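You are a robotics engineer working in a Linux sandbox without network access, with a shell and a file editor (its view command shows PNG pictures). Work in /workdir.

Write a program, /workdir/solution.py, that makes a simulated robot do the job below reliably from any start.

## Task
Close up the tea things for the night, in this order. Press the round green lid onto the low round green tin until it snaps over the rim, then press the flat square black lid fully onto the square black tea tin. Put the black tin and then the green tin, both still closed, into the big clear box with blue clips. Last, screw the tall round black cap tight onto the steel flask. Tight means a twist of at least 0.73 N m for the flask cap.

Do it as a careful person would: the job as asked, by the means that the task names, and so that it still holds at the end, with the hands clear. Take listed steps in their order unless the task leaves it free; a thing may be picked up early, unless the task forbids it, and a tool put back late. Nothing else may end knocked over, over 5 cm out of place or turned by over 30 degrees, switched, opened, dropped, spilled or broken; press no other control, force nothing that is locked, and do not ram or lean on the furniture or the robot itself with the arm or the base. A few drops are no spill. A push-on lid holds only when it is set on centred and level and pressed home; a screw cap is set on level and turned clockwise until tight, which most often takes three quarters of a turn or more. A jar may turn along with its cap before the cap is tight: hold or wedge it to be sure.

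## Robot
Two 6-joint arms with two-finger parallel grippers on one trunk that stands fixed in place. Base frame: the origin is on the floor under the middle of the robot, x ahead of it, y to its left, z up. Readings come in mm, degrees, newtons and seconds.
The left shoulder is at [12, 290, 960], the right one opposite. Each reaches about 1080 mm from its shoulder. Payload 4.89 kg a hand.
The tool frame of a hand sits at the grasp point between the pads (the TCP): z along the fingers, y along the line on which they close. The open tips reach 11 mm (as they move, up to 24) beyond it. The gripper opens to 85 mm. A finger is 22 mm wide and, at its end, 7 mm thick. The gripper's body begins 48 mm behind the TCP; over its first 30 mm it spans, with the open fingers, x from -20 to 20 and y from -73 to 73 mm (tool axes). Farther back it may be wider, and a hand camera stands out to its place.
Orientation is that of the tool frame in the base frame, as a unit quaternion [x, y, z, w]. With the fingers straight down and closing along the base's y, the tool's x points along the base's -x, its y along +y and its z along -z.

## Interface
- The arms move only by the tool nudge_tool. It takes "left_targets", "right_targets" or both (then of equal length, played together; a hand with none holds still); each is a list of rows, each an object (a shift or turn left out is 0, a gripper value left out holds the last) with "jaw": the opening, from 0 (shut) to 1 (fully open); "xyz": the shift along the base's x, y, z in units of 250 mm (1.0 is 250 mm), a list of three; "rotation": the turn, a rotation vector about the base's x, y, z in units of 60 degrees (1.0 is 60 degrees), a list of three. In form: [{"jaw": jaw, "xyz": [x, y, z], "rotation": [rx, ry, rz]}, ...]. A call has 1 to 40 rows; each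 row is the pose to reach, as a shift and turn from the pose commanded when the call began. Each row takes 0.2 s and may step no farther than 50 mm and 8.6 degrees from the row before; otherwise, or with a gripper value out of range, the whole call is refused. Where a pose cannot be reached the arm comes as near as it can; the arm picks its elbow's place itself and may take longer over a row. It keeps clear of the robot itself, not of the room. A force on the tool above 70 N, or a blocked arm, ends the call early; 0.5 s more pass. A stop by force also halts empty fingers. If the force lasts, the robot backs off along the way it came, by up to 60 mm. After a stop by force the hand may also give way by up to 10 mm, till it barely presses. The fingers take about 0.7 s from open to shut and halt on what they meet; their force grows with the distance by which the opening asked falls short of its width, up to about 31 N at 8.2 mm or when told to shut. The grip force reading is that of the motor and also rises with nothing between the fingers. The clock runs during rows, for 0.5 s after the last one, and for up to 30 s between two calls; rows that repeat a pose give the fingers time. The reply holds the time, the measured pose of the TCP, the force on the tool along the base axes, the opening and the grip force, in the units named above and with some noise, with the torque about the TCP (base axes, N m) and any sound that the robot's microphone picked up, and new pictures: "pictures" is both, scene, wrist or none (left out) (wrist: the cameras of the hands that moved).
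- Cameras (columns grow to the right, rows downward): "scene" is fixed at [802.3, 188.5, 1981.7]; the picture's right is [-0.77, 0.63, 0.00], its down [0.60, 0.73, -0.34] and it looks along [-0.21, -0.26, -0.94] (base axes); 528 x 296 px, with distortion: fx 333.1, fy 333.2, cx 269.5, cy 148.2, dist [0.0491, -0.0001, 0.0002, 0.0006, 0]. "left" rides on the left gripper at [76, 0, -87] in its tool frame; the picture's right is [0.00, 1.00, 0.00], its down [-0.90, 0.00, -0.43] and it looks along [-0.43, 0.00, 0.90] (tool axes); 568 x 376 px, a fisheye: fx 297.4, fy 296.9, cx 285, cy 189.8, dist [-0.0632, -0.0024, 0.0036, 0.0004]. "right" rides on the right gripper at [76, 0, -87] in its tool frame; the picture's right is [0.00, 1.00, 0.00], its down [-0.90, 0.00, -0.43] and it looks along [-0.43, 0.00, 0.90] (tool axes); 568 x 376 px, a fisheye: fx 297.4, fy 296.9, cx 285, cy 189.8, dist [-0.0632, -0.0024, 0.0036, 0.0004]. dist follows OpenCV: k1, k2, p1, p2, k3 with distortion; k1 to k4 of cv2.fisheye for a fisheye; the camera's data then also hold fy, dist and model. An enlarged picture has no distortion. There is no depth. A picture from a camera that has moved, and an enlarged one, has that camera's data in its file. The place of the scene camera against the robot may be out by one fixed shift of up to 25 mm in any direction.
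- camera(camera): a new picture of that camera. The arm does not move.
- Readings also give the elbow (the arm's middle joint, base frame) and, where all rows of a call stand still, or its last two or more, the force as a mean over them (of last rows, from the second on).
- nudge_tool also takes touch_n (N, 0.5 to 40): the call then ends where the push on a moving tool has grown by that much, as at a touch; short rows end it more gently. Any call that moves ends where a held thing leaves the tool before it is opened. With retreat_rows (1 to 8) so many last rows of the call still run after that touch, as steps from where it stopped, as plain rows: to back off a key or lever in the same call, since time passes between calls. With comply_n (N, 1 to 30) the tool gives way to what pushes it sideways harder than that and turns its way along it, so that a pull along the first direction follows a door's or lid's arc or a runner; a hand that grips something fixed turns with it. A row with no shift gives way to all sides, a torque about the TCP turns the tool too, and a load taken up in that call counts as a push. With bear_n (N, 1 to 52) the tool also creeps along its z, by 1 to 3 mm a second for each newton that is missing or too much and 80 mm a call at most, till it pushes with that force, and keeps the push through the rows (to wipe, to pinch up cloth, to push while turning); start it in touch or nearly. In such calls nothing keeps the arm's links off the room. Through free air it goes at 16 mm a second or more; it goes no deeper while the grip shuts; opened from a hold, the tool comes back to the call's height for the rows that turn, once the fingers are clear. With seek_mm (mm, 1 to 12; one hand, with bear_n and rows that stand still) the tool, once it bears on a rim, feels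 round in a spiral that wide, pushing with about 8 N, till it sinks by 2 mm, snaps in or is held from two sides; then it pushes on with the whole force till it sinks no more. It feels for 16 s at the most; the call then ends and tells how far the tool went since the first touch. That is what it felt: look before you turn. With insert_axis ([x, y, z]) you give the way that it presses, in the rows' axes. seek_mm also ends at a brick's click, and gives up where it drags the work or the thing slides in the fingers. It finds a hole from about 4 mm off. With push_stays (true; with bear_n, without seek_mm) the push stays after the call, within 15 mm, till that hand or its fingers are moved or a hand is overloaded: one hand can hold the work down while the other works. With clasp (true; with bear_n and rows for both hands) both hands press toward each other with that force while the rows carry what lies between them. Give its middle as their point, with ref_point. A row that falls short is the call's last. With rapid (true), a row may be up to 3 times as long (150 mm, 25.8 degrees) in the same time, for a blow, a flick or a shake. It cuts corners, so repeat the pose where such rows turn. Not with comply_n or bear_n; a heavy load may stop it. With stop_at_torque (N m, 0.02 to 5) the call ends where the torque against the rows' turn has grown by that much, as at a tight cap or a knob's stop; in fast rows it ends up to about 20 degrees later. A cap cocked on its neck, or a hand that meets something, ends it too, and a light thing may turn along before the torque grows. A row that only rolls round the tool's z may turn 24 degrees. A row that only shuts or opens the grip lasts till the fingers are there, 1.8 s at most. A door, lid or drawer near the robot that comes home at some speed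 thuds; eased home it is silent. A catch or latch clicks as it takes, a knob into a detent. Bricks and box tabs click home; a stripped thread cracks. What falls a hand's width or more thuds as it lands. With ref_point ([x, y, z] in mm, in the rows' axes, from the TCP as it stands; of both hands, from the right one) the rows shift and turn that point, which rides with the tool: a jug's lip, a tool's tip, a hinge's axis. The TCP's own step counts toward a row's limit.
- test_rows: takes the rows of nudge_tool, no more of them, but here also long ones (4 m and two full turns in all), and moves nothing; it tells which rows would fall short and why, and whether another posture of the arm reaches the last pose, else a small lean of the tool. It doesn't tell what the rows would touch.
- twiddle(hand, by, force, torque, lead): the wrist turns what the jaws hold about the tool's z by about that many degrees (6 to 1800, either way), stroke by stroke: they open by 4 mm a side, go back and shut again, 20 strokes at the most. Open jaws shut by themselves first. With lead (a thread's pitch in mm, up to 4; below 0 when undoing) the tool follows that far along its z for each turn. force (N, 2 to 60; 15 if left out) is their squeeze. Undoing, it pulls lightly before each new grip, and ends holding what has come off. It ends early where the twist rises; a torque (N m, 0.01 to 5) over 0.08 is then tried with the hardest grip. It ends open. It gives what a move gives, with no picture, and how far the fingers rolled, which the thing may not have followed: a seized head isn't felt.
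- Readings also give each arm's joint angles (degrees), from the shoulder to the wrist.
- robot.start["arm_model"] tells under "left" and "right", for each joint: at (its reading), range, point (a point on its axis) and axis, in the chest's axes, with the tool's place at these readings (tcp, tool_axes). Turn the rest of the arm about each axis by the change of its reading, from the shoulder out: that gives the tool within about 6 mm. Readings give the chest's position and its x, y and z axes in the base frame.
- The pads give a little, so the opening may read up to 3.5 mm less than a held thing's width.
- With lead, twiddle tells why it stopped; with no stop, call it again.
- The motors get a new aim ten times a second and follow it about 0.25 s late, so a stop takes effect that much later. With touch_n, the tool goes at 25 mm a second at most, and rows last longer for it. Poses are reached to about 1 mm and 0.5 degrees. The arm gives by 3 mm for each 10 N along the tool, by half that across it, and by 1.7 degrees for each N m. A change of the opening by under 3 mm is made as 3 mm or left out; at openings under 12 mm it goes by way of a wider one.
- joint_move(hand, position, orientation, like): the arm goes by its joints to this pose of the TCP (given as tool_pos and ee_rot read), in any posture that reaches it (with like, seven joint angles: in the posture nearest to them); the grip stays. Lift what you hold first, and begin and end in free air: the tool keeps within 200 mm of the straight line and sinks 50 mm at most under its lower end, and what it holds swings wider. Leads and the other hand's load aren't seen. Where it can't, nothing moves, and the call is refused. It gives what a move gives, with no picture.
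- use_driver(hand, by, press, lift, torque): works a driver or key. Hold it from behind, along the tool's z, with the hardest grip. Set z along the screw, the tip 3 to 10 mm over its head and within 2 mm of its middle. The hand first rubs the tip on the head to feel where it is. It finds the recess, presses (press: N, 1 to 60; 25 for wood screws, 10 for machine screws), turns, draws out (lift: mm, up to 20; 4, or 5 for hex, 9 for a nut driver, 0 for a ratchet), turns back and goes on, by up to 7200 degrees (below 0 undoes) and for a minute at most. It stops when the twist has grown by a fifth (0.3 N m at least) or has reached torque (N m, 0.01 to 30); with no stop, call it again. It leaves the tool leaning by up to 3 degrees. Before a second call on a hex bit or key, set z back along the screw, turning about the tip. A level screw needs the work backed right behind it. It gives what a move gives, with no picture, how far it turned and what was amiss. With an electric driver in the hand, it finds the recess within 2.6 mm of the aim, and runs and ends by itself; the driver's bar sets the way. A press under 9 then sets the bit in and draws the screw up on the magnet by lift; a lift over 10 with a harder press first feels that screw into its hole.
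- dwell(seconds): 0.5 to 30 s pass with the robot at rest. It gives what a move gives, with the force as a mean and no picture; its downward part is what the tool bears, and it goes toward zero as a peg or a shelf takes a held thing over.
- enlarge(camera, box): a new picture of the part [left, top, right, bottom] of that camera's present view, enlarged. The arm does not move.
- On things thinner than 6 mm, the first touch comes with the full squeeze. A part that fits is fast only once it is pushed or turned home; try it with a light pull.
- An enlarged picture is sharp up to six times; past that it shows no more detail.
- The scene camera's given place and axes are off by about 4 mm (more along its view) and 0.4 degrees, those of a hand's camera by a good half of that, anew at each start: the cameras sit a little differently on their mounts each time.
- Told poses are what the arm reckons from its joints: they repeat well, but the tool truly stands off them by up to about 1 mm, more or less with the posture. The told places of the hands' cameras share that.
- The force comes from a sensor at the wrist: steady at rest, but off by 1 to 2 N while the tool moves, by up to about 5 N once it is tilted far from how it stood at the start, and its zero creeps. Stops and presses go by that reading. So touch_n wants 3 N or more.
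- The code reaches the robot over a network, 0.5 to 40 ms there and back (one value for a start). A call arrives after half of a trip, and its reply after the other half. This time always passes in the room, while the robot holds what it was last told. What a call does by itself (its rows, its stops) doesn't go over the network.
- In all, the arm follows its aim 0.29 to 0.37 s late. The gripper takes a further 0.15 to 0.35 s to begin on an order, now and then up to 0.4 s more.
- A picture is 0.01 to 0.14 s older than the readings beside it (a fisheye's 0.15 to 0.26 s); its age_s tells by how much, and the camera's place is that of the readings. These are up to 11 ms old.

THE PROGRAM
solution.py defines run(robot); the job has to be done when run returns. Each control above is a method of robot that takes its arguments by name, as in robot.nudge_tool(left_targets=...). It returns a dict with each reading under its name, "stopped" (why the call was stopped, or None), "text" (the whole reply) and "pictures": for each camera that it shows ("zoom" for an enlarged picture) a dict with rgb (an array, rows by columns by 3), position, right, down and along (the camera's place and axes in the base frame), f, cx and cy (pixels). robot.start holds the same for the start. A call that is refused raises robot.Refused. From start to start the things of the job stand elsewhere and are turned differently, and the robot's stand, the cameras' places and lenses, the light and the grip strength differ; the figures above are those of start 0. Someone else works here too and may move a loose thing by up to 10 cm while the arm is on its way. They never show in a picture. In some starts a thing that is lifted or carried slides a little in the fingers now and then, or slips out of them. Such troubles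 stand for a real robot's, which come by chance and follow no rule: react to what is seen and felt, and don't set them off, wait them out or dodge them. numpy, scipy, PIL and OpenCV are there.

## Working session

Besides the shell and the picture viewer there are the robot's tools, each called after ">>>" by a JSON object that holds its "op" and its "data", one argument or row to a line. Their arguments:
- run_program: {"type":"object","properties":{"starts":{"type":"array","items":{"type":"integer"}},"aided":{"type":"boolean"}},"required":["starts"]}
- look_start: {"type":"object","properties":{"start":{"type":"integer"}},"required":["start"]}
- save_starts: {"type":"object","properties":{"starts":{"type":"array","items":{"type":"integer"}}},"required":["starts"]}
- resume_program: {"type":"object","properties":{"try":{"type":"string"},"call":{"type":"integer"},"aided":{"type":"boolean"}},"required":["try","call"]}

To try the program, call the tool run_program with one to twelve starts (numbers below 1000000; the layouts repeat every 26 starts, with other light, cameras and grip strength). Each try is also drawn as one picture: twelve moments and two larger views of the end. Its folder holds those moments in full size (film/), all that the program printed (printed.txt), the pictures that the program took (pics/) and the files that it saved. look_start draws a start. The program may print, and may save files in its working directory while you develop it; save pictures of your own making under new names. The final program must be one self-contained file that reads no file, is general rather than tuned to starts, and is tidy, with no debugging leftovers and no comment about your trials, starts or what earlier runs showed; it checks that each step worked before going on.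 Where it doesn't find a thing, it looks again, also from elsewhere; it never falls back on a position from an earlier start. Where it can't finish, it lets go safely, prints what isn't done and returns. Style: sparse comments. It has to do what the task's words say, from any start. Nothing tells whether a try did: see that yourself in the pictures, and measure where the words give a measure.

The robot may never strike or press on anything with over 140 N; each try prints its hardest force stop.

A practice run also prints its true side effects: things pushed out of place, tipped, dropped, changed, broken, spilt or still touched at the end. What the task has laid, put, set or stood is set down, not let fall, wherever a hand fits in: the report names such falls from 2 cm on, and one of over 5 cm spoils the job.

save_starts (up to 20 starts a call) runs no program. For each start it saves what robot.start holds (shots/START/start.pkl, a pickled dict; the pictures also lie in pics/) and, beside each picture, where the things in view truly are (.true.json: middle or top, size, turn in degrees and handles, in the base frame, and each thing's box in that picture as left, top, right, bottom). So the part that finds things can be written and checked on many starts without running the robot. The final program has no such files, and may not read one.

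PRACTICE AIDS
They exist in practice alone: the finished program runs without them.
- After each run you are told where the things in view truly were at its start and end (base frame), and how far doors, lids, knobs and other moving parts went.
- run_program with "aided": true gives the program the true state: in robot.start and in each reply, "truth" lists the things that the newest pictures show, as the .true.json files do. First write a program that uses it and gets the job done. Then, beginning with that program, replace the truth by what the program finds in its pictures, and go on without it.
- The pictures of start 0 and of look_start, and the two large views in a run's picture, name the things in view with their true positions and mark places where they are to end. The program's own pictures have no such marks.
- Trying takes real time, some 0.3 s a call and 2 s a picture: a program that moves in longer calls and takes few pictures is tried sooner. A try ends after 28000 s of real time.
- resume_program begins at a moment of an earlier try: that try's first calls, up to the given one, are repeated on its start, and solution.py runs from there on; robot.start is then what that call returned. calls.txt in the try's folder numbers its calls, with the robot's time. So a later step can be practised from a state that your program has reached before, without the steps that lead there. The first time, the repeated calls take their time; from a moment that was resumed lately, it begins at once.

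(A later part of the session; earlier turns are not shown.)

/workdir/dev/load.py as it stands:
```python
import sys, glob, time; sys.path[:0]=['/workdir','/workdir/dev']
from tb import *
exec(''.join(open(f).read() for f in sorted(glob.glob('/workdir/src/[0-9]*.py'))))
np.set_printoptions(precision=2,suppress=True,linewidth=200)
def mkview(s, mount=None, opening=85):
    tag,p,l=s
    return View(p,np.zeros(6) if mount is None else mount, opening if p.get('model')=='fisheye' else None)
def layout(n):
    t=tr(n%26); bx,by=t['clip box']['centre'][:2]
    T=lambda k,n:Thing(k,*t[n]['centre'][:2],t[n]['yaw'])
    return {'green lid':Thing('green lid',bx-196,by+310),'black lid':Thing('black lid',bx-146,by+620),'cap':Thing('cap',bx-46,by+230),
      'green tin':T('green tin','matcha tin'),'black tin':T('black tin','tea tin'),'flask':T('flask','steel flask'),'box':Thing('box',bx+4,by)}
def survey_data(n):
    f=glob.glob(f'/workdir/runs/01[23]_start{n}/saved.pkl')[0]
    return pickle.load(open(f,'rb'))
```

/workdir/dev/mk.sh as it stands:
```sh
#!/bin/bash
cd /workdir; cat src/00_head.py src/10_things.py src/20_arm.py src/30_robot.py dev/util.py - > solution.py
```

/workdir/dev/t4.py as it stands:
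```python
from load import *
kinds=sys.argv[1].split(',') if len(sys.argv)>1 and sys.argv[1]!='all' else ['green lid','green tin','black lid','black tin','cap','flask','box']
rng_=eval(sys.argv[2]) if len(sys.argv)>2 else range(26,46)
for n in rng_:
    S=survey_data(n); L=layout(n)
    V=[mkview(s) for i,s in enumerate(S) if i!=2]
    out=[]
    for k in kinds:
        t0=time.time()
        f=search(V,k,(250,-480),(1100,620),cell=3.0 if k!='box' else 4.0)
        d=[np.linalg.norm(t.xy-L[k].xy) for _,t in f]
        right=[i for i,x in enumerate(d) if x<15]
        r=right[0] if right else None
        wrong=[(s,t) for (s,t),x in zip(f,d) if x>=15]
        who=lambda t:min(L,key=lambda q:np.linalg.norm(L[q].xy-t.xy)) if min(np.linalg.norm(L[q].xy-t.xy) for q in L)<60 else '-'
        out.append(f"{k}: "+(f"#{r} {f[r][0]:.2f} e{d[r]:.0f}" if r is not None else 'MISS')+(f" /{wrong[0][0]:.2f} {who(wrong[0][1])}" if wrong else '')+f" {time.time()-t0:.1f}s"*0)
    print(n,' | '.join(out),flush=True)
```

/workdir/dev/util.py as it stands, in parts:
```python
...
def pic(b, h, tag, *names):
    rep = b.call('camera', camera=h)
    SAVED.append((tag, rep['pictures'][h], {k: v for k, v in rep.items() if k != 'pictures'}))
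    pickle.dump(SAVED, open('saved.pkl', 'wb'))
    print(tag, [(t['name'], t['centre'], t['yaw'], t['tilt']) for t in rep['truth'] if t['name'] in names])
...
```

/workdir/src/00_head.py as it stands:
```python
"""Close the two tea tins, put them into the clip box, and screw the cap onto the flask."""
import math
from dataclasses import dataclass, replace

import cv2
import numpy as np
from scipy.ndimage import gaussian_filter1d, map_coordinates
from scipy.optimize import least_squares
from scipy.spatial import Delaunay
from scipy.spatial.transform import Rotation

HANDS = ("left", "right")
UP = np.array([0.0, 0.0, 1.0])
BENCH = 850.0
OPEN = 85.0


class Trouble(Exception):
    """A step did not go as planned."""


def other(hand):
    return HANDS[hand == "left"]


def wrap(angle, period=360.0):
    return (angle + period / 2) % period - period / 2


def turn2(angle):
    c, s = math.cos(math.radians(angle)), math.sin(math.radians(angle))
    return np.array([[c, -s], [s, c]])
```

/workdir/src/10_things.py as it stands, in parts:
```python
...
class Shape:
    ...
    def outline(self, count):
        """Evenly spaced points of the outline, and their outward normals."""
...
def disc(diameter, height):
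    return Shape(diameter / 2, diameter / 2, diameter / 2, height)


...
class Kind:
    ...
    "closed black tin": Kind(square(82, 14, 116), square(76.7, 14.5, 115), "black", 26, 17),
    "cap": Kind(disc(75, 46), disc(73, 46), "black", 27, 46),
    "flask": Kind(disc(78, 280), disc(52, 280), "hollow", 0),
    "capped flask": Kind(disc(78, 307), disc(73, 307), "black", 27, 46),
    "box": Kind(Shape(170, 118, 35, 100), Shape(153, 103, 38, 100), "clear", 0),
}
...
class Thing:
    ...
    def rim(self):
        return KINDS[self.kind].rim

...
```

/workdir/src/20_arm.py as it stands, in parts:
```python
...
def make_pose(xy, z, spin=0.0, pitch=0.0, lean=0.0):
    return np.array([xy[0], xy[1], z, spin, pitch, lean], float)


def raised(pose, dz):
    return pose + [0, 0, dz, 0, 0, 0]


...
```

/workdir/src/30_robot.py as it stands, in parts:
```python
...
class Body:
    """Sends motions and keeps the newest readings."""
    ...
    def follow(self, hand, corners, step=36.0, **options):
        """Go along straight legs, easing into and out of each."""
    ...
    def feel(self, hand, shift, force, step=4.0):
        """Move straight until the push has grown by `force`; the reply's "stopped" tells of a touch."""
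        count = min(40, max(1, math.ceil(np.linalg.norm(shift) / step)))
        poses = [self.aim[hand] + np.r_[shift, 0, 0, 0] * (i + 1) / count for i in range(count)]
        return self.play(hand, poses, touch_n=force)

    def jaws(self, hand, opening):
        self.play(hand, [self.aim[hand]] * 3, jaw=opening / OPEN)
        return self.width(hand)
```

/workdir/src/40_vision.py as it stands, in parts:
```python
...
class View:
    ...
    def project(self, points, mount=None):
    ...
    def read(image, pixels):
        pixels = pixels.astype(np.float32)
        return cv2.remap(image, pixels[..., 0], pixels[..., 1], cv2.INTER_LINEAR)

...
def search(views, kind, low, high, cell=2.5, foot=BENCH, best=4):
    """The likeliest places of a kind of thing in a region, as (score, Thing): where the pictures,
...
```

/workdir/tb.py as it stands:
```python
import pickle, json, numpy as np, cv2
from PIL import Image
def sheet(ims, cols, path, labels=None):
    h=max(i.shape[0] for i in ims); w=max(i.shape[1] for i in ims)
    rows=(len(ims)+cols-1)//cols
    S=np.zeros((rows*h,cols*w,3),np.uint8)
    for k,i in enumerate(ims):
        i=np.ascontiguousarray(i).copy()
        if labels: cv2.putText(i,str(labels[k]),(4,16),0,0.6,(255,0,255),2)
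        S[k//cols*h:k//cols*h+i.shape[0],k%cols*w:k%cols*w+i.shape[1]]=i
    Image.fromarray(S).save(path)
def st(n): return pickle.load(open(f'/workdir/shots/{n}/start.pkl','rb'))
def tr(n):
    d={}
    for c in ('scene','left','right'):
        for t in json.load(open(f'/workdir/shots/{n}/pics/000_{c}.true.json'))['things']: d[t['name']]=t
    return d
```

View /workdir/pics/a.png

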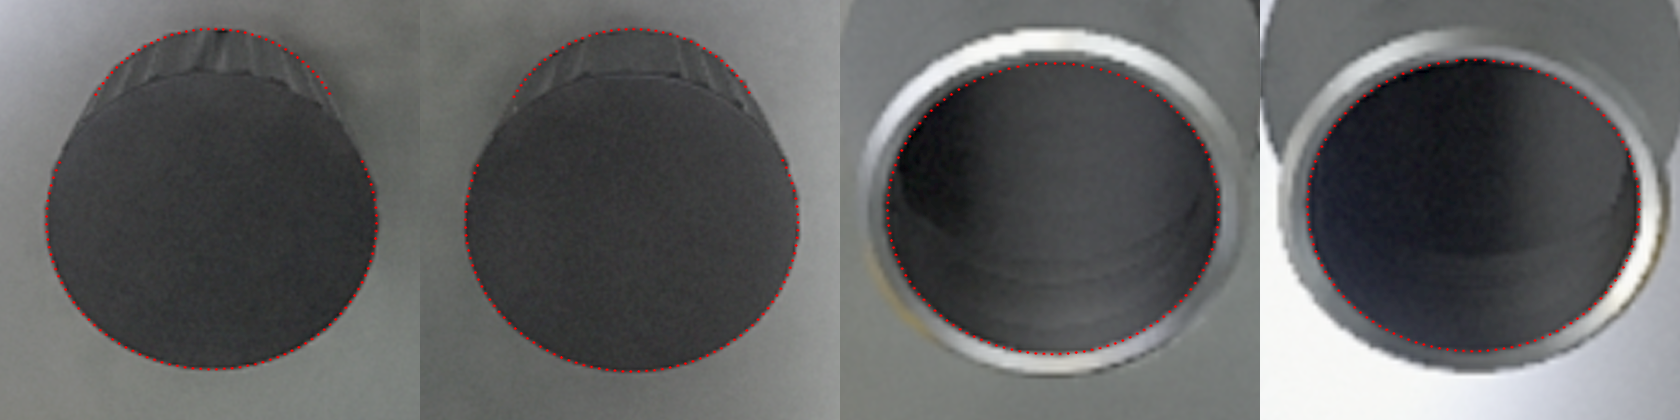

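```bash
cd /workdir; python - <<'E'
p='src/10_things.py'
s=open(p).read()
s=s.replace('''Kind(disc(75, 46), disc(73, 46), "black", 27, 46)''','''Kind(disc(75, 46), disc(74.3, 46), "black", 27, 46)''')
s=s.replace('''Kind(disc(78, 280), disc(52, 280), "hollow", 0)''','''Kind(disc(78, 280), disc(48, 280), "black", 0)''')
s=s.replace('''Kind(disc(78, 307), disc(73, 307), "black", 27, 46)''','''Kind(disc(78, 307), disc(74.3, 307), "black", 27, 46)''')
open(p,'w').write(s)
E
cd dev; python t4.py flask
cat > t6.py <<'E'
from load import *
ims=[]
for n in (26,32,39,45):
    S=survey_data(n); L=layout(n); b=L['box']
    for i in (4,3,6):
        v=mkview(S[i])
        xs=b.x+np.arange(-200,200,1.);ys=b.y+np.arange(-150,150,1.)
        plane=np.stack(np.broadcast_arrays(xs[:,None],ys,950.),-1)
        im=v.read(v.camera['rgb'],v.project(plane)).copy()
        f=search([mkview(s) for s in S[3:]],'box',b.xy-40,b.xy+40,cell=2.5)[0]
        for t,c in ((b,(255,0,0)),(f[1],(0,255,0))):
            for p in b.rim.outline(60)[0]@turn2(t.yaw).T+t.xy:
                cv2.circle(im,(int(p[1]-ys[0]),int(p[0]-xs[0])),1,c,-1)
        ims.append(im)
    print(n,f[1].xy-b.xy,f[1].yaw,f[0])
sheet(ims,6,'../pics/a.png')
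E
rm -f ../pics/a.png; python t6.py
```

```text
26 flask: #0 0.51 e2 /0.16 -
27 flask: #0 0.56 e2 /0.13 -
28 flask: #0 0.22 e5 /0.19 -
29 flask: #0 0.25 e7 /0.20 -
30 flask: #0 0.27 e1 /0.23 -
31 flask: #0 0.27 e3 /0.17 -
32 flask: #0 0.58 e8 /0.14 -
33 flask: #0 0.48 e10 /0.14 -
34 flask: #0 0.51 e3 /0.12 -
35 flask: #0 0.32 e9 /0.17 -
36 flask: #0 0.24 e11 /0.19 -
37 flask: #0 0.61 e3 /0.18 -
38 flask: #0 0.54 e4 /0.13 -
39 flask: #0 0.40 e2 /0.14 -
40 flask: #0 0.66 e4 /0.18 -
41 flask: #3 0.09 e7 /0.22 -
42 flask: #0 0.48 e1 /0.12 -
43 flask: #0 0.59 e3 /0.16 -
44 flask: #0 0.55 e5 /0.10 -
45 flask: MISS /0.15 -
26 [0.  7.5] 0.0 0.5067419409751892
32 [-12.5   7.5] 0.0 0.5760098099708557
39 [-7.5 10. ] 0.0 0.4876817762851715
45 [-2.5 15. ] -3.0 0.5434718728065491
```

View /workdir/pics/a.png

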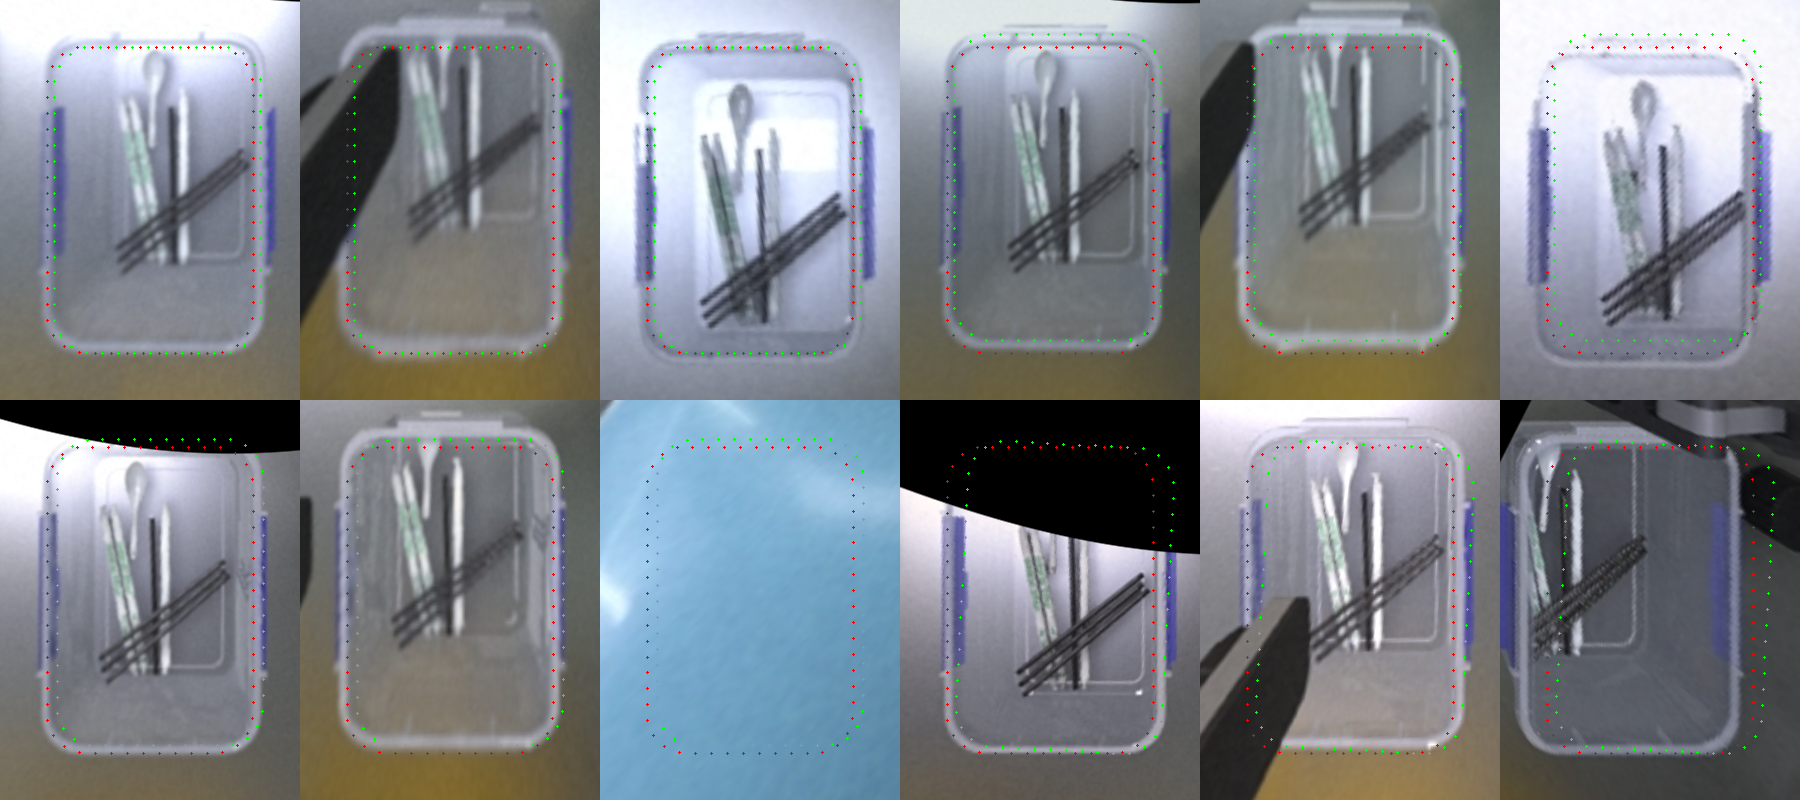

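```bash
cd /workdir; cat > dev/t7.py <<'E'
from load import *
S=pickle.load(open('/workdir/runs/005_start13/saved.pkl','rb')); b=layout(13)['box']
mount=np.array([-0.02,-0.09,0,-1.75,0.45,0])
ims=[]
for z in (950.,854.):
  for s in S[:2]:
    v=mkview(s,mount)
    xs=b.x+np.arange(-190,190,.5);ys=b.y+np.arange(-130,130,.5)
    plane=np.stack(np.broadcast_arrays(xs[:,None],ys,z),-1)
    im=v.read(v.camera['rgb'],v.project(plane)).copy(); im=(255*(im/255.)**.8).astype(np.uint8)
    for gx in range(-150,151,50):
        for gy in range(-100,101,50): cv2.circle(im,(int((gy+130)*2),int((gx+190)*2)),2,(255,0,0),-1)
    ims.append(im)
sheet(ims,4,'/workdir/pics/a.png')
E
rm -f pics/a.png; python dev/t7.py; tail -25 runs/009_start13/printed.txt | cut -c1-330; cat dev/test_cap.py | head -80
```

```text
t: 49.2 | tool_pos: [740.9, 185.5, 1045.3] | ee_rot: [0.171, 0.769, -0.133, 0.601] | ft_force: [-0.5, 2.0, -1.7] | mean force: [-0.68, 2.22, -1.48] | moment: [-0.23, -0.22, -0.24] | grip_width: 77.5 | finger_force: 27.9 | joint angles: [0.2, 30.3, 0.0, 114.3, 219.1, 66.0, -6.5]
0 [741.0, 185.4, 1051.9] [-0.26, -0.32, -0.27] [-0.64, 2.11, -1.85] 77.5 None
lift [('steel flask', [743.0, 185.0, 990.0], 64.0, 0)]
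1 [741.3, 185.4, 1056.3] [-0.19, -0.2, -0.22] [-1.05, 1.9, -5.72] 77.5 None
lift [('steel flask', [744.0, 185.0, 994.0], 64.0, 0)]
2 [741.2, 185.5, 1063.7] [-0.24, -0.25, -0.26] [-0.4, 1.84, -6.03] 77.5 None
lift [('steel flask', [744.0, 185.0, 1002.0], 64.0, 0)]
3 [741.1, 185.3, 1069.4] [-0.21, -0.21, -0.22] [-0.26, 1.84, -5.81] 77.5 None
lift [('steel flask', [743.0, 185.0, 1007.0], 64.0, 0)]
4 [740.8, 185.6, 1075.5] [-0.27, -0.22, -0.29] [-0.75, 2.37, -6.14] 77.5 None
lift [('steel flask', [743.0, 185.0, 1013.0], 64.0, 0)]
5 [741.3, 185.4, 1081.1] [-0.25, -0.27, -0.25] [-0.44, 2.02, -6.37] 77.5 None
lift [('steel flask', [744.0, 185.0, 1019.0], 64.0, 0)]
6 [741.6, 186.3, 1087.5] [-0.24, -0.26, -0.27] [-0.71, 2.15, -6.03] 77.5 None
lift [('steel flask', [744.0, 186.0, 1025.0], 64.0, 0)]
7 [741.2, 186.2, 1093.4] [-0.19, -0.22, -0.19] [-0.8, 1.47, -5.83] 77.5 None
lift [('steel flask', [743.0, 186.0, 1031.0], 64.0, 0)]
t: 67.5 | tool_pos: [741.2, 186.2, 1093.3] | ee_rot: [0.172, 0.77, -0.133, 0.6] | ft_force: [-1.0, 1.6, -5.8] | mean force: [-0.82, 1.44, -5.9] | moment: [-0.18, -0.22, -0.18] | grip_width: 77.5 | finger_force: 27.5 | joint angles: [0.1, 24.8, 0.0, 112.9, 212.3, 65.9, -6.5]
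lift [('steel flask', [743.0, 186.0, 1031.0], 64.0, 0)]

import pickle
def brief(rep, h='left'):
    o = 'right_' if h == 'left' else 'left_'
    return ' | '.join(l for l in rep['text'].split('\n') if not any(k in l for k in (o, 'chest', 'elbow', 'truth', 'allow', 'so far'))).replace(h + '_', '')
SAVED = []
def pic(b, h, tag, *names):
    rep = b.call('camera', camera=h)
    SAVED.append((tag, rep['pictures'][h], {k: v for k, v in rep.items() if k != 'pictures'}))
    pickle.dump(SAVED, open('saved.pkl', 'wb'))
    print(tag, [(t['name'], t['centre'], t['yaw'], t['tilt']) for t in rep['truth'] if t['name'] in names])
def go(b, W, h, pose, load=None, **kw):
    way = Space(h, W.values(), b.pose(other(h)), load=load).route(b.aim[h], pose, keep_low=load is not None)
    print('way', h, None if way is None else np.round(way).tolist())
    b.follow(h, way[1:], **kw)
def load_of(thing, pose):
    return rotation(pose).inv().apply(thing.hull() - pose[:3])

def run(robot):
    b = Body(robot)
    W = dict(gt=Thing('green tin', 494, 424), bt=Thing('black tin', 811, 297, -73), box=Thing('box', 746, -250), fl=Thing('flask', 743, 185),
             gl=Thing('green lid', 550, 60), bl=Thing('black lid', 600, 370), cap=Thing('cap', 700, -20))
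    go(b, W, 'left', make_pose((330, 480), 1250))
    h = 'right'
    go(b, W, h, make_pose((760, -250), 1120, 0, 0)); pic(b, h, 'box')
    go(b, W, h, make_pose((830, -250), 1050, 90, 0)); pic(b, h, 'box')
    go(b, W, h, make_pose((700, -20), 960, 0)); pic(b, h, 'cap')
    go(b, W, h, make_pose((700, -20), 960, 80)); pic(b, h, 'cap')
    b.feel(h, [0, 0, -80], 5)
    print(b.jaws(h, 0)); cap = W.pop('cap'); load = load_of(cap, b.pose(h))
    b.follow(h, [raised(b.aim[h], 40)]); pic(b, h, 'cap', 'flask cap')
    go(b, W, h, make_pose((480, -300), 1100, 0), load)
    h = 'left'
    go(b, W, h, make_pose((743, 185), 1180, 0)); pic(b, h, 'mouth')
    go(b, W, h, make_pose((743, 185), 1180, -90)); pic(b, h, 'mouth')
    G = make_pose((743, 185), 1045, -25, 76); z = rotation(G).apply(UP)
    G[:3] -= 2 * z
    pre = G - np.r_[90 * z[:2], 0, 0, 0, 0]
    go(b, W, h, pre); pic(b, h, 'pre')
    print(brief(b.feel(h, (G - pre)[:3], 4), h))
    print(b.jaws(h, 0)); fl = W.pop('fl'); load = load_of(fl, b.pose(h))
    b.follow(h, [raised(b.aim[h], 15)], step=8); print(brief(b.call('dwell', seconds=0.5), h)); pic(b, h, 'lift', 'steel flask')
    go(b, W, h, b.aim[h] + [-23, -175, 0, -12, 0, 0], load, step=20)
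    print(brief(b.feel(h, [0, 0, -25], 6, 2), h))
    pic(b, h, 'set', 'steel flask')
    W['fl'] = Thing('flask', 720, 10)
    h = 'right'
    go(b, W, h, make_pose((660, -30), 1195, 100), load_of(cap, make_pose((700, -20), 880, 80))); pic(b, h, 'over', 'steel flask', 'flask cap')
```

View /workdir/pics/a.png

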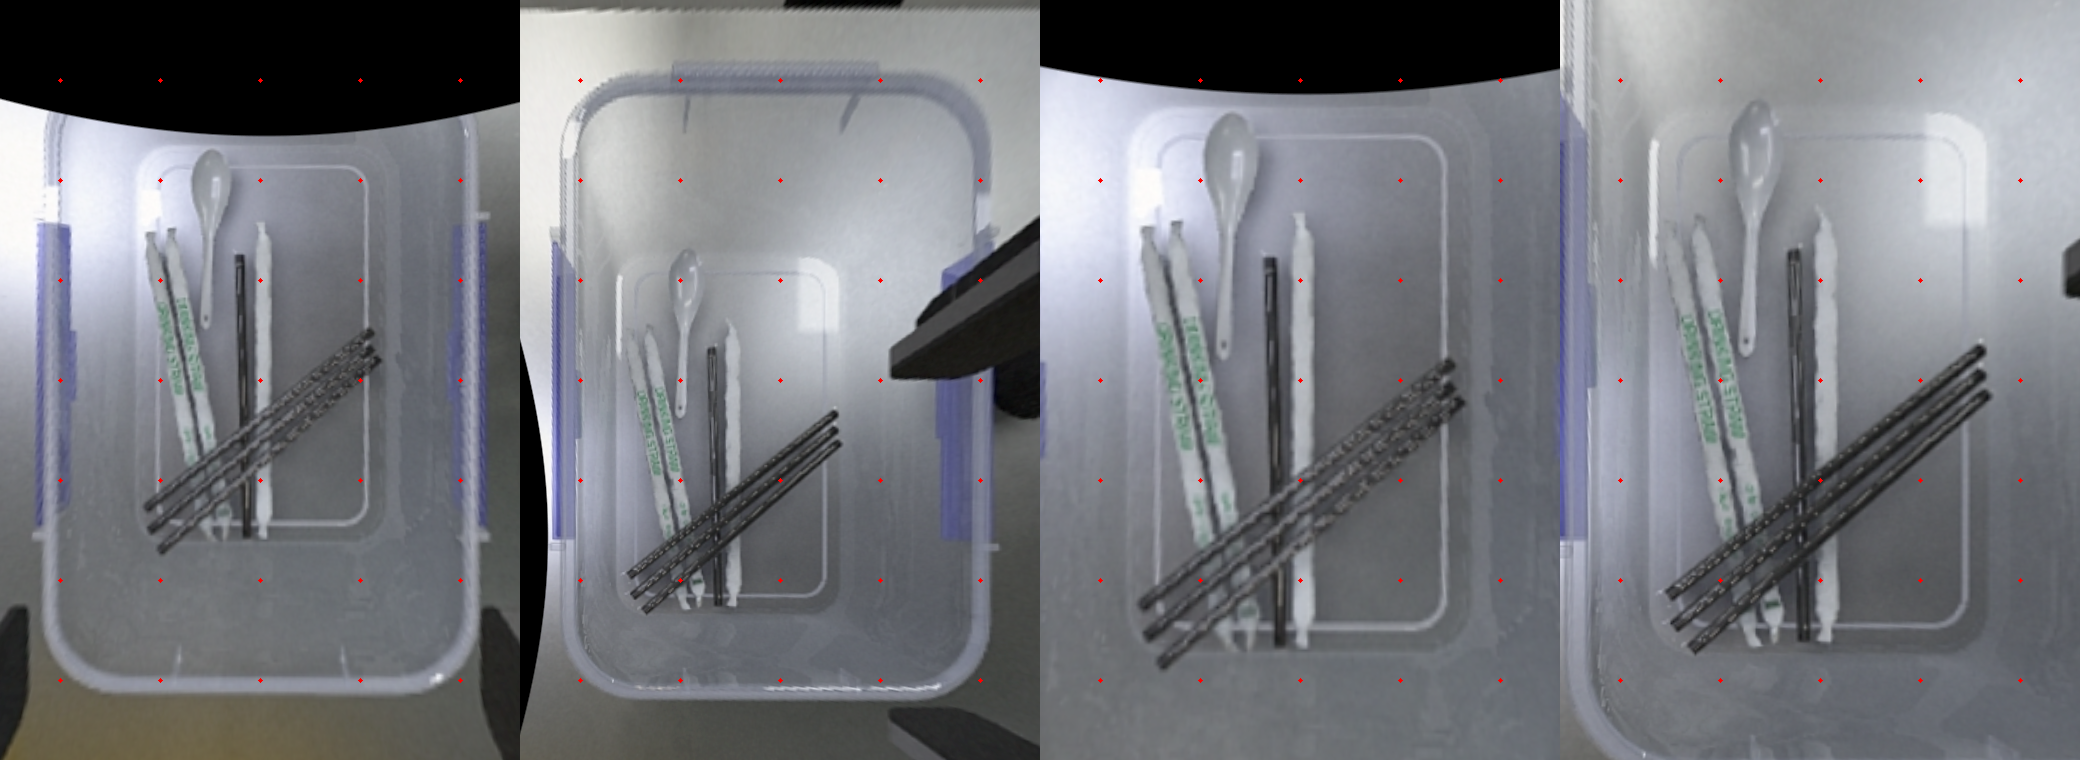

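```bash
cd /workdir; sed -i 's/Kind(Shape(170, 118, 35, 100), Shape(153, 103, 38, 100), "clear", 0)/Kind(Shape(170, 118, 35, 100), Shape(157.5, 108, 42, 100), "clear", 0)/' src/10_things.py; (cd dev; python t4.py box); bash dev/mk.sh <<'E'

def run(robot):
    b = Body(robot); h = 'right'
    b.follow('left', [make_pose((300, 560), 1250)], step=48)
    b.follow(h, [make_pose((700, -250), 1250)])
    b.jaws(h, 0)
    for dx, dy in ((-80, 44), (-20, 0), (-20, -14), (-20, -62), (55, 0), (20, 50), (-60, -36)):
        b.follow(h, [make_pose((750 + dx, -250 + dy), 1000, 90)])
        b.follow(h, [make_pose((750 + dx, -250 + dy), 905, 90)], touch_n=8)
        r = b.feel(h, [0, 0, -35], 3, 2)
        print(dx, dy, r['stopped'], r['right_tool_pos'])
        b.follow(h, [raised(b.aim[h], 110)])
    b.jaws(h, 85)
    b.follow(h, [make_pose((830, -250), 1050, 90)]); pic(b, h, 'box')
E
```

```text
26 box: #0 0.59 e8 /0.34 box
27 box: #0 0.64 e8 /0.38 box
28 box: #0 0.64 e8 /0.39 box
29 box: #0 0.66 e9 /0.37 box
30 box: #0 0.59 e8 /0.32 box
31 box: #0 0.60 e6 /0.32 box
32 box: #0 0.63 e7 /0.39 box
33 box: #0 0.66 e12 /0.37 box
34 box: #0 0.62 e10 /0.35 box
35 box: #0 0.59 e8 /0.32 box
36 box: #0 0.61 e4 /0.32 box
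37 box: #0 0.58 e8 /0.34 box
38 box: #0 0.60 e9 /0.34 box
39 box: #0 0.55 e7 /0.33 box
40 box: #0 0.65 e3 /0.37 box
41 box: #0 0.59 e7 /0.33 box
42 box: #0 0.61 e8 /0.36 box
43 box: #0 0.58 e6 /0.31 -
44 box: #0 0.63 e9 /0.39 box
45 box: #0 0.58 e11 /0.33 box
```

>>> {"op": "run_program", "data": {
  "starts": [13],
  "aided": true
}}

```text
start 13: the program ran to its end; ended at 90 s after 34 calls; force stops 0; side effects: none; picture: runs/014_start13/film.png
truly, at the start (base frame, mm): matcha tin middle [494.0, 424.0, 872.0], turned -113.0 degrees; tea tin middle [811.0, 297.0, 906.0], turned -73.0 degrees; clip box middle [746.0, -250.0, 900.0], turned -90.0 degrees; steel flask middle [743.0, 185.0, 990.0], turned 64.0 degrees; matcha tin lid middle [550.0, 60.0, 856.0], turned -90.0 degrees
truly, at the end (base frame, mm): matcha tin middle [494.0, 424.0, 872.0], turned -113.0 degrees; tea tin middle [811.0, 297.0, 906.0], turned -73.0 degrees; clip box middle [746.0, -250.0, 900.0], turned -90.0 degrees; steel flask middle [743.0, 185.0, 990.0], turned 64.0 degrees; black straw middle [820.0, -244.0, 864.0], turned -50.0 degrees; black straw middle [811.0, -251.0, 864.0], turned -50.0 degrees; black straw middle [798.0, -252.0, 864.0], turned -51.0 degrees; right box clip middle [750.0, -364.0, 922.0], turned to 196.7 degrees (shut 0.0, open 198.0); left box clip middle [750.0, -137.0, 922.0], turned to 196.7 degrees (shut 0.0, open 198.0); black straw middle [783.0, -263.0, 857.0], turned 2.0 degrees; paper-wrapped straw middle [773.0, -249.0, 857.0], turned 0.0 degrees; paper-wrapped straw middle [775.0, -293.0, 857.0], turned 11.0 degrees; paper-wrapped straw middle [777.0, -307.0, 857.0], turned 11.0 degrees; china spoon middle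 [678.0, -286.0, 859.0], turned 178.0 degrees; flask cap middle [700.0, -20.0, 873.0], turned -90.0 degrees; pocket scale middle [1142.0, -525.0, 899.0], turned 90.0 degrees
truly, parts that move: left box clip turns from 0 (shut) to 198 (open) degrees: 196.7 at the start, 196.7 to 196.7 on the way, 196.7 at the end; right box clip turns from 0 (shut) to 198 (open) degrees: 196.7 at the start, 196.7 to 196.7 on the way, 196.7 at the end
-80 44 stopped in row 16 (right hand): the force on the tool changed by as much as was asked; the commanded pose now lies on the row's line, as far along as the tool got [670.0, -205.7, 877.7]
-20 0 stopped in row 12 (right hand): the force on the tool changed by as much as was asked; the commanded pose now lies on the row's line, as far along as the tool got [729.8, -250.6, 884.6]
-20 -14 stopped in row 13 (right hand): the force on the tool changed by as much as was asked; the commanded pose now lies on the row's line, as far along as the tool got [730.0, -263.3, 884.7]
-20 -62 stopped in row 13 (right hand): the force on the tool changed by as much as was asked; the commanded pose now lies on the row's line, as far along as the tool got [729.8, -312.5, 884.6]
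55 0 stopped in row 10 (right hand): the force on the tool changed by as much as was asked; the commanded pose now lies on the row's line, as far along as the tool got [805.9, -249.7, 891.4]
20 50 stopped in row 11 (right hand): the force on the tool changed by as much as was asked; the commanded pose now lies on the row's line, as far along as the tool got [769.6, -200.1, 888.0]
-60 -36 stopped in row 13 (right hand): the force on the tool changed by as much as was asked; the commanded pose now lies on the row's line, as far along as the tool got [690.3, -285.5, 884.3]
box []
```

View /workdir/runs/014_start13/film.png

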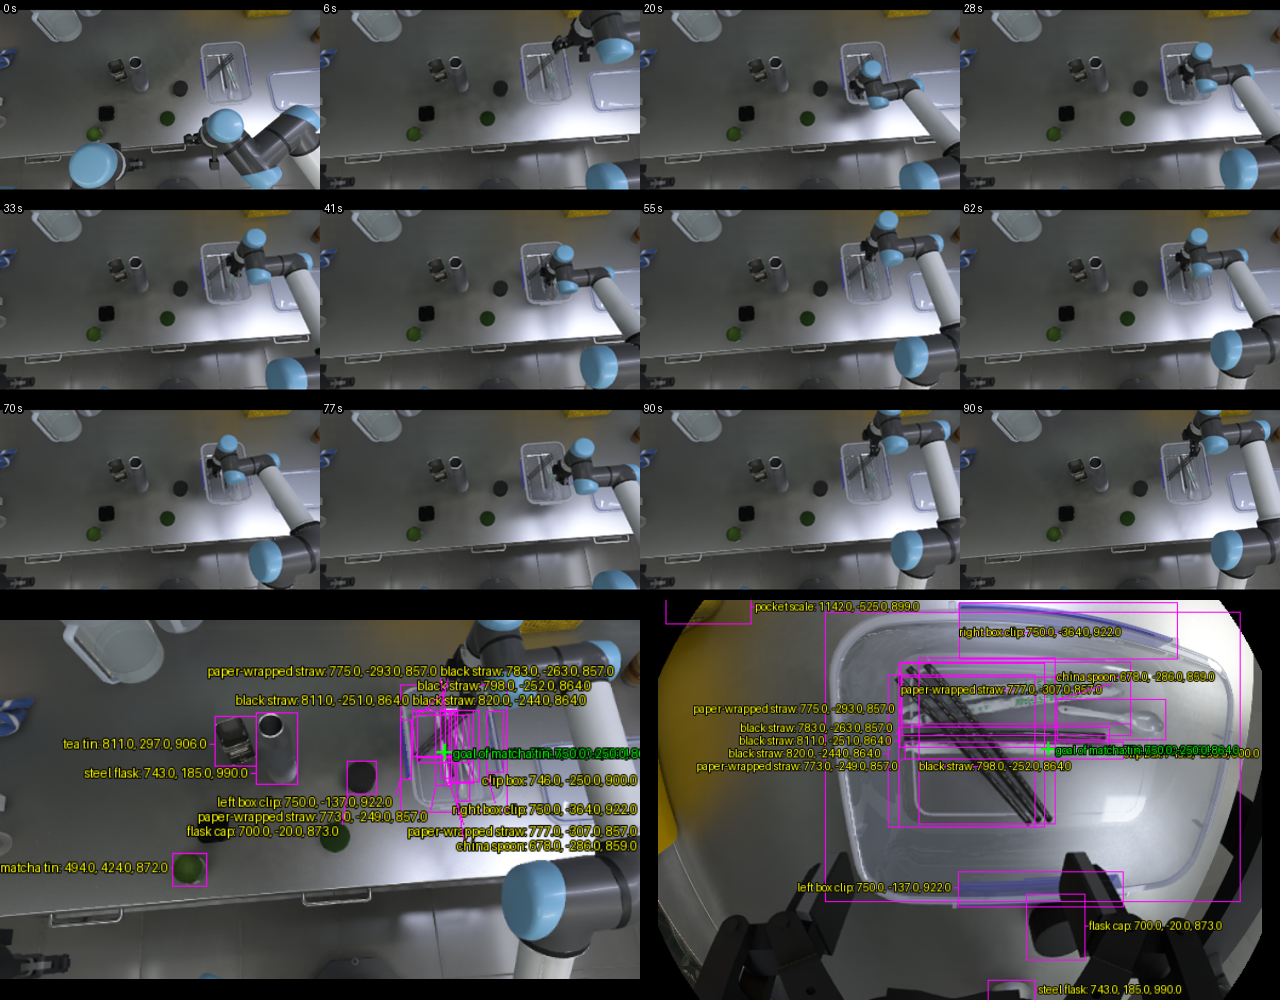

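```bash
cd /workdir; for r in 010_start0 011_start0 008_start13; do echo == $r; cut -c1-260 runs/$r/printed.txt | head -50; sed -n '/^def run/,$p' runs/$r/solution.py; done
```

```text
== 010_start0
way right [[349.0, -169.0, 1284.0, 0.0, -0.0, 0.0], [330.0, -480.0, 1250.0, -0.0, 0.0, 0.0]]
way left [[348.0, 172.0, 1340.0, 0.0, -0.0, -0.0], [650.0, 270.0, 888.0, -0.0, 0.0, 0.0]]
[ 6.49700000e+02  2.69900000e+02  8.87800000e+02 -1.77635684e-15
 -0.00000000e+00 -1.14591521e-01]
t: 9.6 | tool_pos: [650.1, 270.1, 863.1] | ee_rot: [0.0, 1.0, 0.0, 0.0] | ft_force: [-0.6, -0.6, 0.3] | moment: [0.08, -0.08, -0.01] | grip_width: 85.2 | finger_force: 0.1 | joint angles: [1.5, 25.5, 0.0, 102.0, 127.5, 90.0, 1.6]
81.6 [-0.6, -0.2, 0.0]
grip [('tea tin', [753.0, 196.0, 906.0], 65.0, 0), ('lid', [650.0, 270.0, 859.0], -90.0, 0)]
Traceback (most recent call last):
  File "solution.py", line 442, in run
    b.follow(h, [raised(b.aim[h], 30)]); pic(b, h, 'held', *N)
    ~~~~~~~~^^^^^^^^^^^^^^^^^^^^^^^^^^^
  File "solution.py", line 389, in follow
    raise Trouble(f"the {hand} arm was {reply['stopped']}")
<run_path>.Trouble: the left arm was stopped in row 4 (left hand): the held thing left the tool; the commanded pose is now the measured one
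def run(robot):
    b = Body(robot)
    N = ('tea tin', 'lid')
    W = dict(gt=Thing('green tin', 563, 86), bt=Thing('black tin', 753, 196, 65), box=Thing('box', 796, -350), fl=Thing('flask', 939, -90),
             gl=Thing('green lid', 600, -40), bl=Thing('black lid', 650, 270), cap=Thing('cap', 750, -120))
    go(b, W, 'right', make_pose((330, -480), 1250))
    h = 'left'
    g = make_pose((650, 270), 863, 0)
    go(b, W, h, raised(g, 25)); b.settle(h, raised(g, 25)); print(b.pose(h))
    print(brief(b.feel(h, [0, 0, -25], 4, 3), h))
    print(b.jaws(h, 0), b.readings['left_ft_force']); bl = W.pop('bl'); load = load_of(bl, b.pose(h)); pic(b, h, 'grip', *N)
    b.follow(h, [raised(b.aim[h], 30)]); pic(b, h, 'held', *N)
    t = make_pose((753, 196), 990, -25)
    off = rotation(t).apply([-75, 0, 0])
    go(b, W, h, t + np.r_[off[:2], 20, 0, 0, 0], load); pic(b, h, 'peek', *N)
    go(b, W, h, t, load); b.settle(h, t); pic(b, h, 'over', *N)
    print(brief(b.feel(h, [0, 0, -35], 4, 2), h)); pic(b, h, 'touch', *N)
    print(brief(b.feel(h, [0, 0, -10], 11, 1), h)); pic(b, h, 'push', *N)
    print(brief(b.call('dwell', seconds=0.5), h))
    b.follow(h, [raised(b.aim[h], 20)], step=10); print(brief(b.call('dwell', seconds=0.5), h)); pic(b, h, 'lift', *N)
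    print(brief(b.feel(h, [0, 0, -30], 5, 2), h)); pic(b, h, 'down', *N)
    b.jaws(h, 85); b.follow(h, [raised(b.aim[h], 60)]); pic(b, h, 'free', *N)
    b.jaws(h, 0)
    print(brief(b.feel(h, [0, 0, -50], 25, 2), h)); pic(b, h, 'press', *N)
    b.follow(h, [raised(b.aim[h], 40)]); b.jaws(h, 85); pic(b, h, 'free', *N)
== 011_start0
way right [[349.0, -169.0, 1284.0, 0.0, -0.0, 0.0], [330.0, -480.0, 1250.0, -0.0, 0.0, 0.0]]
way left [[348.0, 172.0, 1340.0, 0.0, -0.0, -0.0], [650.0, 270.0, 888.0, -0.0, 0.0, 0.0]]
t: 13.9 | tool_pos: [650.4, 269.8, 862.9] | ee_rot: [0.0, 1.0, 0.0, 0.0] | ft_force: [-0.7, -0.1, 0.4] | moment: [0.01, -0.09, 0.0] | grip_width: 85.2 | finger_force: 0.0 | joint angles: [1.5, 25.5, 0.0, 102.0, 127.5, 90.0, 1.6]
81.6 [-0.5, -0.2, 0.4]
grip [('tea tin', [753.0, 196.0, 906.0], 65.0, 0), ('lid', [650.0, 270.0, 859.0], -90.0, 0)]
t: 17.9 | tool_pos: [650.5, 269.7, 893.6] | ee_rot: [0.0, 1.0, -0.001, 0.0] | ft_force: [-0.6, -0.3, -0.7] | moment: [0.02, -0.08, -0.02] | grip_width: 81.6 | finger_force: 30.5 | joint angles: [1.5, 23.1, 0.0, 100.3, 123.4, 89.9, 1.6]
held [('tea tin', [753.0, 196.0, 906.0], 65.0, 0), ('lid', [650.0, 270.0, 889.0], -90.0, 0)]
way left [[650.0, 270.0, 893.0, 0.0, 0.0, 0.0], [650.0, 270.0, 983.0, 0.0, 0.0, 0.0], [821.0, 164.0, 1010.0, -25.0, 0.0, 0.0]]
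peek [('tea tin', [753.0, 196.0, 906.0], 65.0, 0), ('lid', [821.0, 164.0, 1006.0], -115.0, 0)]
way left [[821.0, 164.0, 1010.0, -25.0, 0.0, 0.0], [753.0, 196.0, 990.0, -25.0, 0.0, 0.0]]
over [('tea tin', [753.0, 196.0, 906.0], 65.0, 0), ('lid', [753.0, 196.0, 986.0], -115.0, 0)]
t: 26.5 | tool_pos: [753.3, 195.9, 962.4] | ee_rot: [0.215, 0.977, 0.001, 0.002] | ft_force: [-0.5, 0.0, 0.6] | moment: [-0.03, -0.06, 0.0] | grip_width: 81.6 | finger_force: 30.7 | joint angles: [7.3, 34.1, 0.0, 71.8, 106.1, 90.1, -17.5] | stopped in row 16 (
touch [('tea tin', [753.0, 196.0, 906.0], 65.0, 0), ('lid', [753.0, 196.0, 958.0], -115.0, 0)]
t: 28.6 | tool_pos: [753.1, 195.8, 961.4] | ee_rot: [0.215, 0.977, 0.0, 0.001] | ft_force: [-0.7, -0.1, -1.1] | moment: [-0.08, -0.07, 0.0] | grip_width: 81.6 | finger_force: 30.7 | joint angles: [7.3, 34.2, 0.0, 71.8, 106.2, 90.0, -17.5] | heard: snap | stopp
push [('tea tin', [753.0, 196.0, 907.0], 65.0, 0), ('lid', [753.0, 196.0, 957.0], -115.0, 0)]
t: 29.7 | tool_pos: [753.2, 195.8, 961.5] | ee_rot: [0.215, 0.977, 0.001, 0.001] | ft_force: [-1.1, 0.1, -2.4] | mean force: [-0.91, -0.04, -2.08] | moment: [-0.05, -0.12, -0.01] | grip_width: 81.6 | finger_force: 30.3 | joint angles: [7.3, 34.2, 0.0, 71.8, 10
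t: 32.4 | tool_pos: [753.5, 196.0, 981.7] | ee_rot: [0.215, 0.977, 0.001, 0.002] | ft_force: [-0.5, -0.3, -3.1] | mean force: [-0.49, -0.14, -2.97] | moment: [0.02, -0.09, -0.01] | grip_width: 81.6 | finger_force: 30.2 | joint angles: [7.3, 33.5, 0.0, 70.0, 10
lift [('tea tin', [754.0, 196.0, 927.0], 65.0, 0), ('lid', [753.0, 196.0, 977.0], -115.0, 0)]
t: 35.6 | tool_pos: [753.3, 196.2, 961.4] | ee_rot: [0.215, 0.977, 0.001, 0.001] | ft_force: [-0.7, 0.0, -2.4] | moment: [-0.05, -0.07, 0.0] | grip_width: 81.6 | finger_force: 30.7 | joint angles: [7.3, 34.2, 0.0, 71.9, 106.2, 90.0, -17.5] | stopped in row 13 
down [('tea tin', [753.0, 197.0, 907.0], 65.0, 0), ('lid', [753.0, 197.0, 957.0], -115.0, 0)]
free [('tea tin', [753.0, 197.0, 906.0], 65.0, 0), ('lid', [753.0, 197.0, 957.0], -115.0, 0)]
t: 46.6 | tool_pos: [753.9, 196.1, 990.6] | ee_rot: [0.215, 0.977, 0.001, 0.002] | ft_force: [-1.4, -0.2, 2.9] | moment: [0.0, -0.05, 0.0] | grip_width: 0.0 | finger_force: 20.6 | joint angles: [7.3, 33.2, 0.0, 69.1, 102.5, 90.1, -17.5] | stopped in row 24 (le
press [('tea tin', [753.0, 197.0, 906.0], 65.0, 0), ('lid', [753.0, 197.0, 957.0], -115.0, 0)]
free [('tea tin', [753.0, 197.0, 906.0], 65.0, 0), ('lid', [753.0, 197.0, 957.0], -115.0, 0)]
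def run(robot):
    b = Body(robot)
    N = ('tea tin', 'lid')
    W = dict(gt=Thing('green tin', 563, 86), bt=Thing('black tin', 753, 196, 65), box=Thing('box', 796, -350), fl=Thing('flask', 939, -90),
             gl=Thing('green lid', 600, -40), bl=Thing('black lid', 650, 270), cap=Thing('cap', 750, -120))
    go(b, W, 'right', make_pose((330, -480), 1250))
    h = 'left'
    xy = (650, 270)
    for k in range(4):
        g = make_pose(xy, 863, 0)
        go(b, W, h, raised(g, 25)); b.settle(h, raised(g, 25))
        print(brief(b.feel(h, [0, 0, -25], 4, 3), h))
        print(b.jaws(h, 0), b.readings['left_ft_force']); bl = W.pop('bl'); load = load_of(bl, b.pose(h)); pic(b, h, 'grip', *N)
        r = b.play(h, [raised(b.aim[h], z) for z in (2, 5, 10, 16, 22, 27, 30, 30)]); print(brief(r, h)); pic(b, h, 'held', *N)
        if not r['stopped'] and b.width(h) > 70: break
        W['bl'] = bl; b.jaws(h, 85); pic(b, h, 'lost', *N)
        xy = [t['centre'][:2] for t in b.readings['truth'] if t['name'] == 'lid'][0]
    t = make_pose((753, 196), 990, -25)
    off = rotation(t).apply([-75, 0, 0])
    go(b, W, h, t + np.r_[off[:2], 20, 0, 0, 0], load); pic(b, h, 'peek', *N)
    go(b, W, h, t, load); b.settle(h, t); pic(b, h, 'over', *N)
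    print(brief(b.feel(h, [0, 0, -35], 4, 2), h)); pic(b, h, 'touch', *N)
    print(brief(b.feel(h, [0, 0, -10], 11, 1), h)); pic(b, h, 'push', *N)
    print(brief(b.call('dwell', seconds=0.5), h))
    b.follow(h, [raised(b.aim[h], 20)], step=10); print(brief(b.call('dwell', seconds=0.5), h)); pic(b, h, 'lift', *N)
    print(brief(b.feel(h, [0, 0, -30], 5, 2), h)); pic(b, h, 'down', *N)
    b.jaws(h, 85); b.follow(h, [raised(b.aim[h], 60)]); pic(b, h, 'free', *N)
    b.jaws(h, 0)
    print(brief(b.feel(h, [0, 0, -50], 25, 2), h)); pic(b, h, 'press', *N)
    b.follow(h, [raised(b.aim[h], 40)]); b.jaws(h, 85); pic(b, h, 'free', *N)
== 008_start13
74.8 [-0.04, -0.19, 0.01] [-0.15, 0.13, -0.27]
0 -2.7 [-0.08, -0.25, -0.01] [-0.14, -0.31, 1.17] 74.8 L [-0.2, 0.05, -0.21] None None
1 -6.0 [0.14, 0.15, 0.08] [1.3, -0.74, 1.27] 74.8 L [-0.35, -0.31, -0.3] None None
turn [('steel flask', [720.0, 9.0, 990.0], 52.0, 0), ('flask cap', [719.0, 10.0, 1134.0], 47.0, 0)]
2 -8.9 [0.06, -0.07, 0.01] [0.16, -0.69, 0.98] 74.8 L [-0.27, -0.07, -0.26] None None
3 -11.5 [-0.02, -0.23, 0.16] [-0.34, -0.64, 0.85] 74.8 L [-0.2, 0.06, -0.4] None None
turn [('steel flask', [720.0, 9.0, 990.0], 51.0, 0), ('flask cap', [720.0, 10.0, 1134.0], 41.0, 0)]
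4 -14.4 [0.11, 0.22, 0.42] [-0.32, -1.14, 0.22] 74.8 L [-0.43, -0.42, -0.7] None None
5 -16.9 [-0.16, 0.01, 0.56] [0.88, -2.48, 2.39] 74.8 L [-0.34, -0.03, -0.8] None None
turn [('steel flask', [719.0, 9.0, 990.0], 51.0, 0), ('flask cap', [719.0, 10.0, 1134.0], 36.0, 0)]
6 -19.9 [0.0, -0.13, 0.68] [0.16, -2.85, 1.01] 74.8 L [-0.37, -0.01, -0.86] None None
7 -22.6 [0.15, 0.02, 0.82] [-0.82, -2.46, 0.58] 74.8 L [-0.45, -0.13, -1.07] None None
turn [('steel flask', [719.0, 9.0, 990.0], 50.0, 0), ('flask cap', [719.0, 10.0, 1134.0], 30.0, 0)]
8 -26.1 [-0.03, 0.16, 0.66] [-0.63, -0.74, 0.32] 74.8 L [-0.35, -0.1, -0.96] None None
9 -29.4 [0.12, 0.2, 0.44] [-0.88, -0.51, 0.81] 74.8 L [-0.33, -0.12, -0.69] None None
turn [('steel flask', [718.0, 10.0, 990.0], 45.0, 0), ('flask cap', [719.0, 10.0, 1134.0], 23.0, 0)]
10 -32.0 [0.04, 0.17, 0.38] [-2.97, 0.07, 0.3] 74.8 L [-0.33, -0.17, -0.63] None None
11 -35.6 [0.15, 0.06, 0.36] [-2.42, 0.37, 0.57] 74.8 L [-0.23, -0.16, -0.57] None None
turn [('steel flask', [718.0, 11.0, 990.0], 39.0, 0), ('flask cap', [719.0, 11.0, 1134.0], 17.0, 0)]
12 -37.3 [-0.07, 0.09, 0.96] [-3.8, -0.31, 0.5] 74.8 L [-0.34, -0.15, -1.26] None None
13 -40.2 [0.15, 0.25, 1.01] [-3.41, -0.07, 0.48] 74.8 L [-0.29, -0.21, -1.33] None None
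turn [('steel flask', [717.0, 11.0, 990.0], 37.0, 0), ('flask cap', [718.0, 10.0, 1134.0], 12.0, 0)]
14 -43.0 [-0.01, 0.17, 1.2] [-3.45, -0.9, 0.69] 74.8 L [-0.32, -0.24, -1.48] None None
15 -45.8 [0.09, 0.22, 1.23] [-3.77, 0.22, 1.08] 74.8 L [-0.3, -0.23, -1.5] None None
turn [('steel flask', [717.0, 11.0, 990.0], 36.0, 1), ('flask cap', [718.0, 10.0, 1134.0], 7.0, 1)]
def run(robot):
    b = Body(robot); h = 'right'
    N = ('steel flask', 'flask cap')
    b.jaws(h, 85)
    a = b.aim[h].copy(); a[3] = 0; b.follow(h, [a])
    print(b.jaws(h, 0), b.readings['right_moment'], b.readings['left_moment'])
    for i in range(16):
        a = b.aim[h]
        r = b.play(h, [a + [0, 0, 0, -k, 0, 0] for k in (1, 2, 3, 3, 3)])
        print(i, round(b.pose(h)[3], 1), r['right_moment'], r.get('right_mean force'), r['right_grip_width'], 'L', r['left_moment'], r.get('heard'), r['stopped'])
        if i % 2: pic(b, h, 'turn', *N)
```

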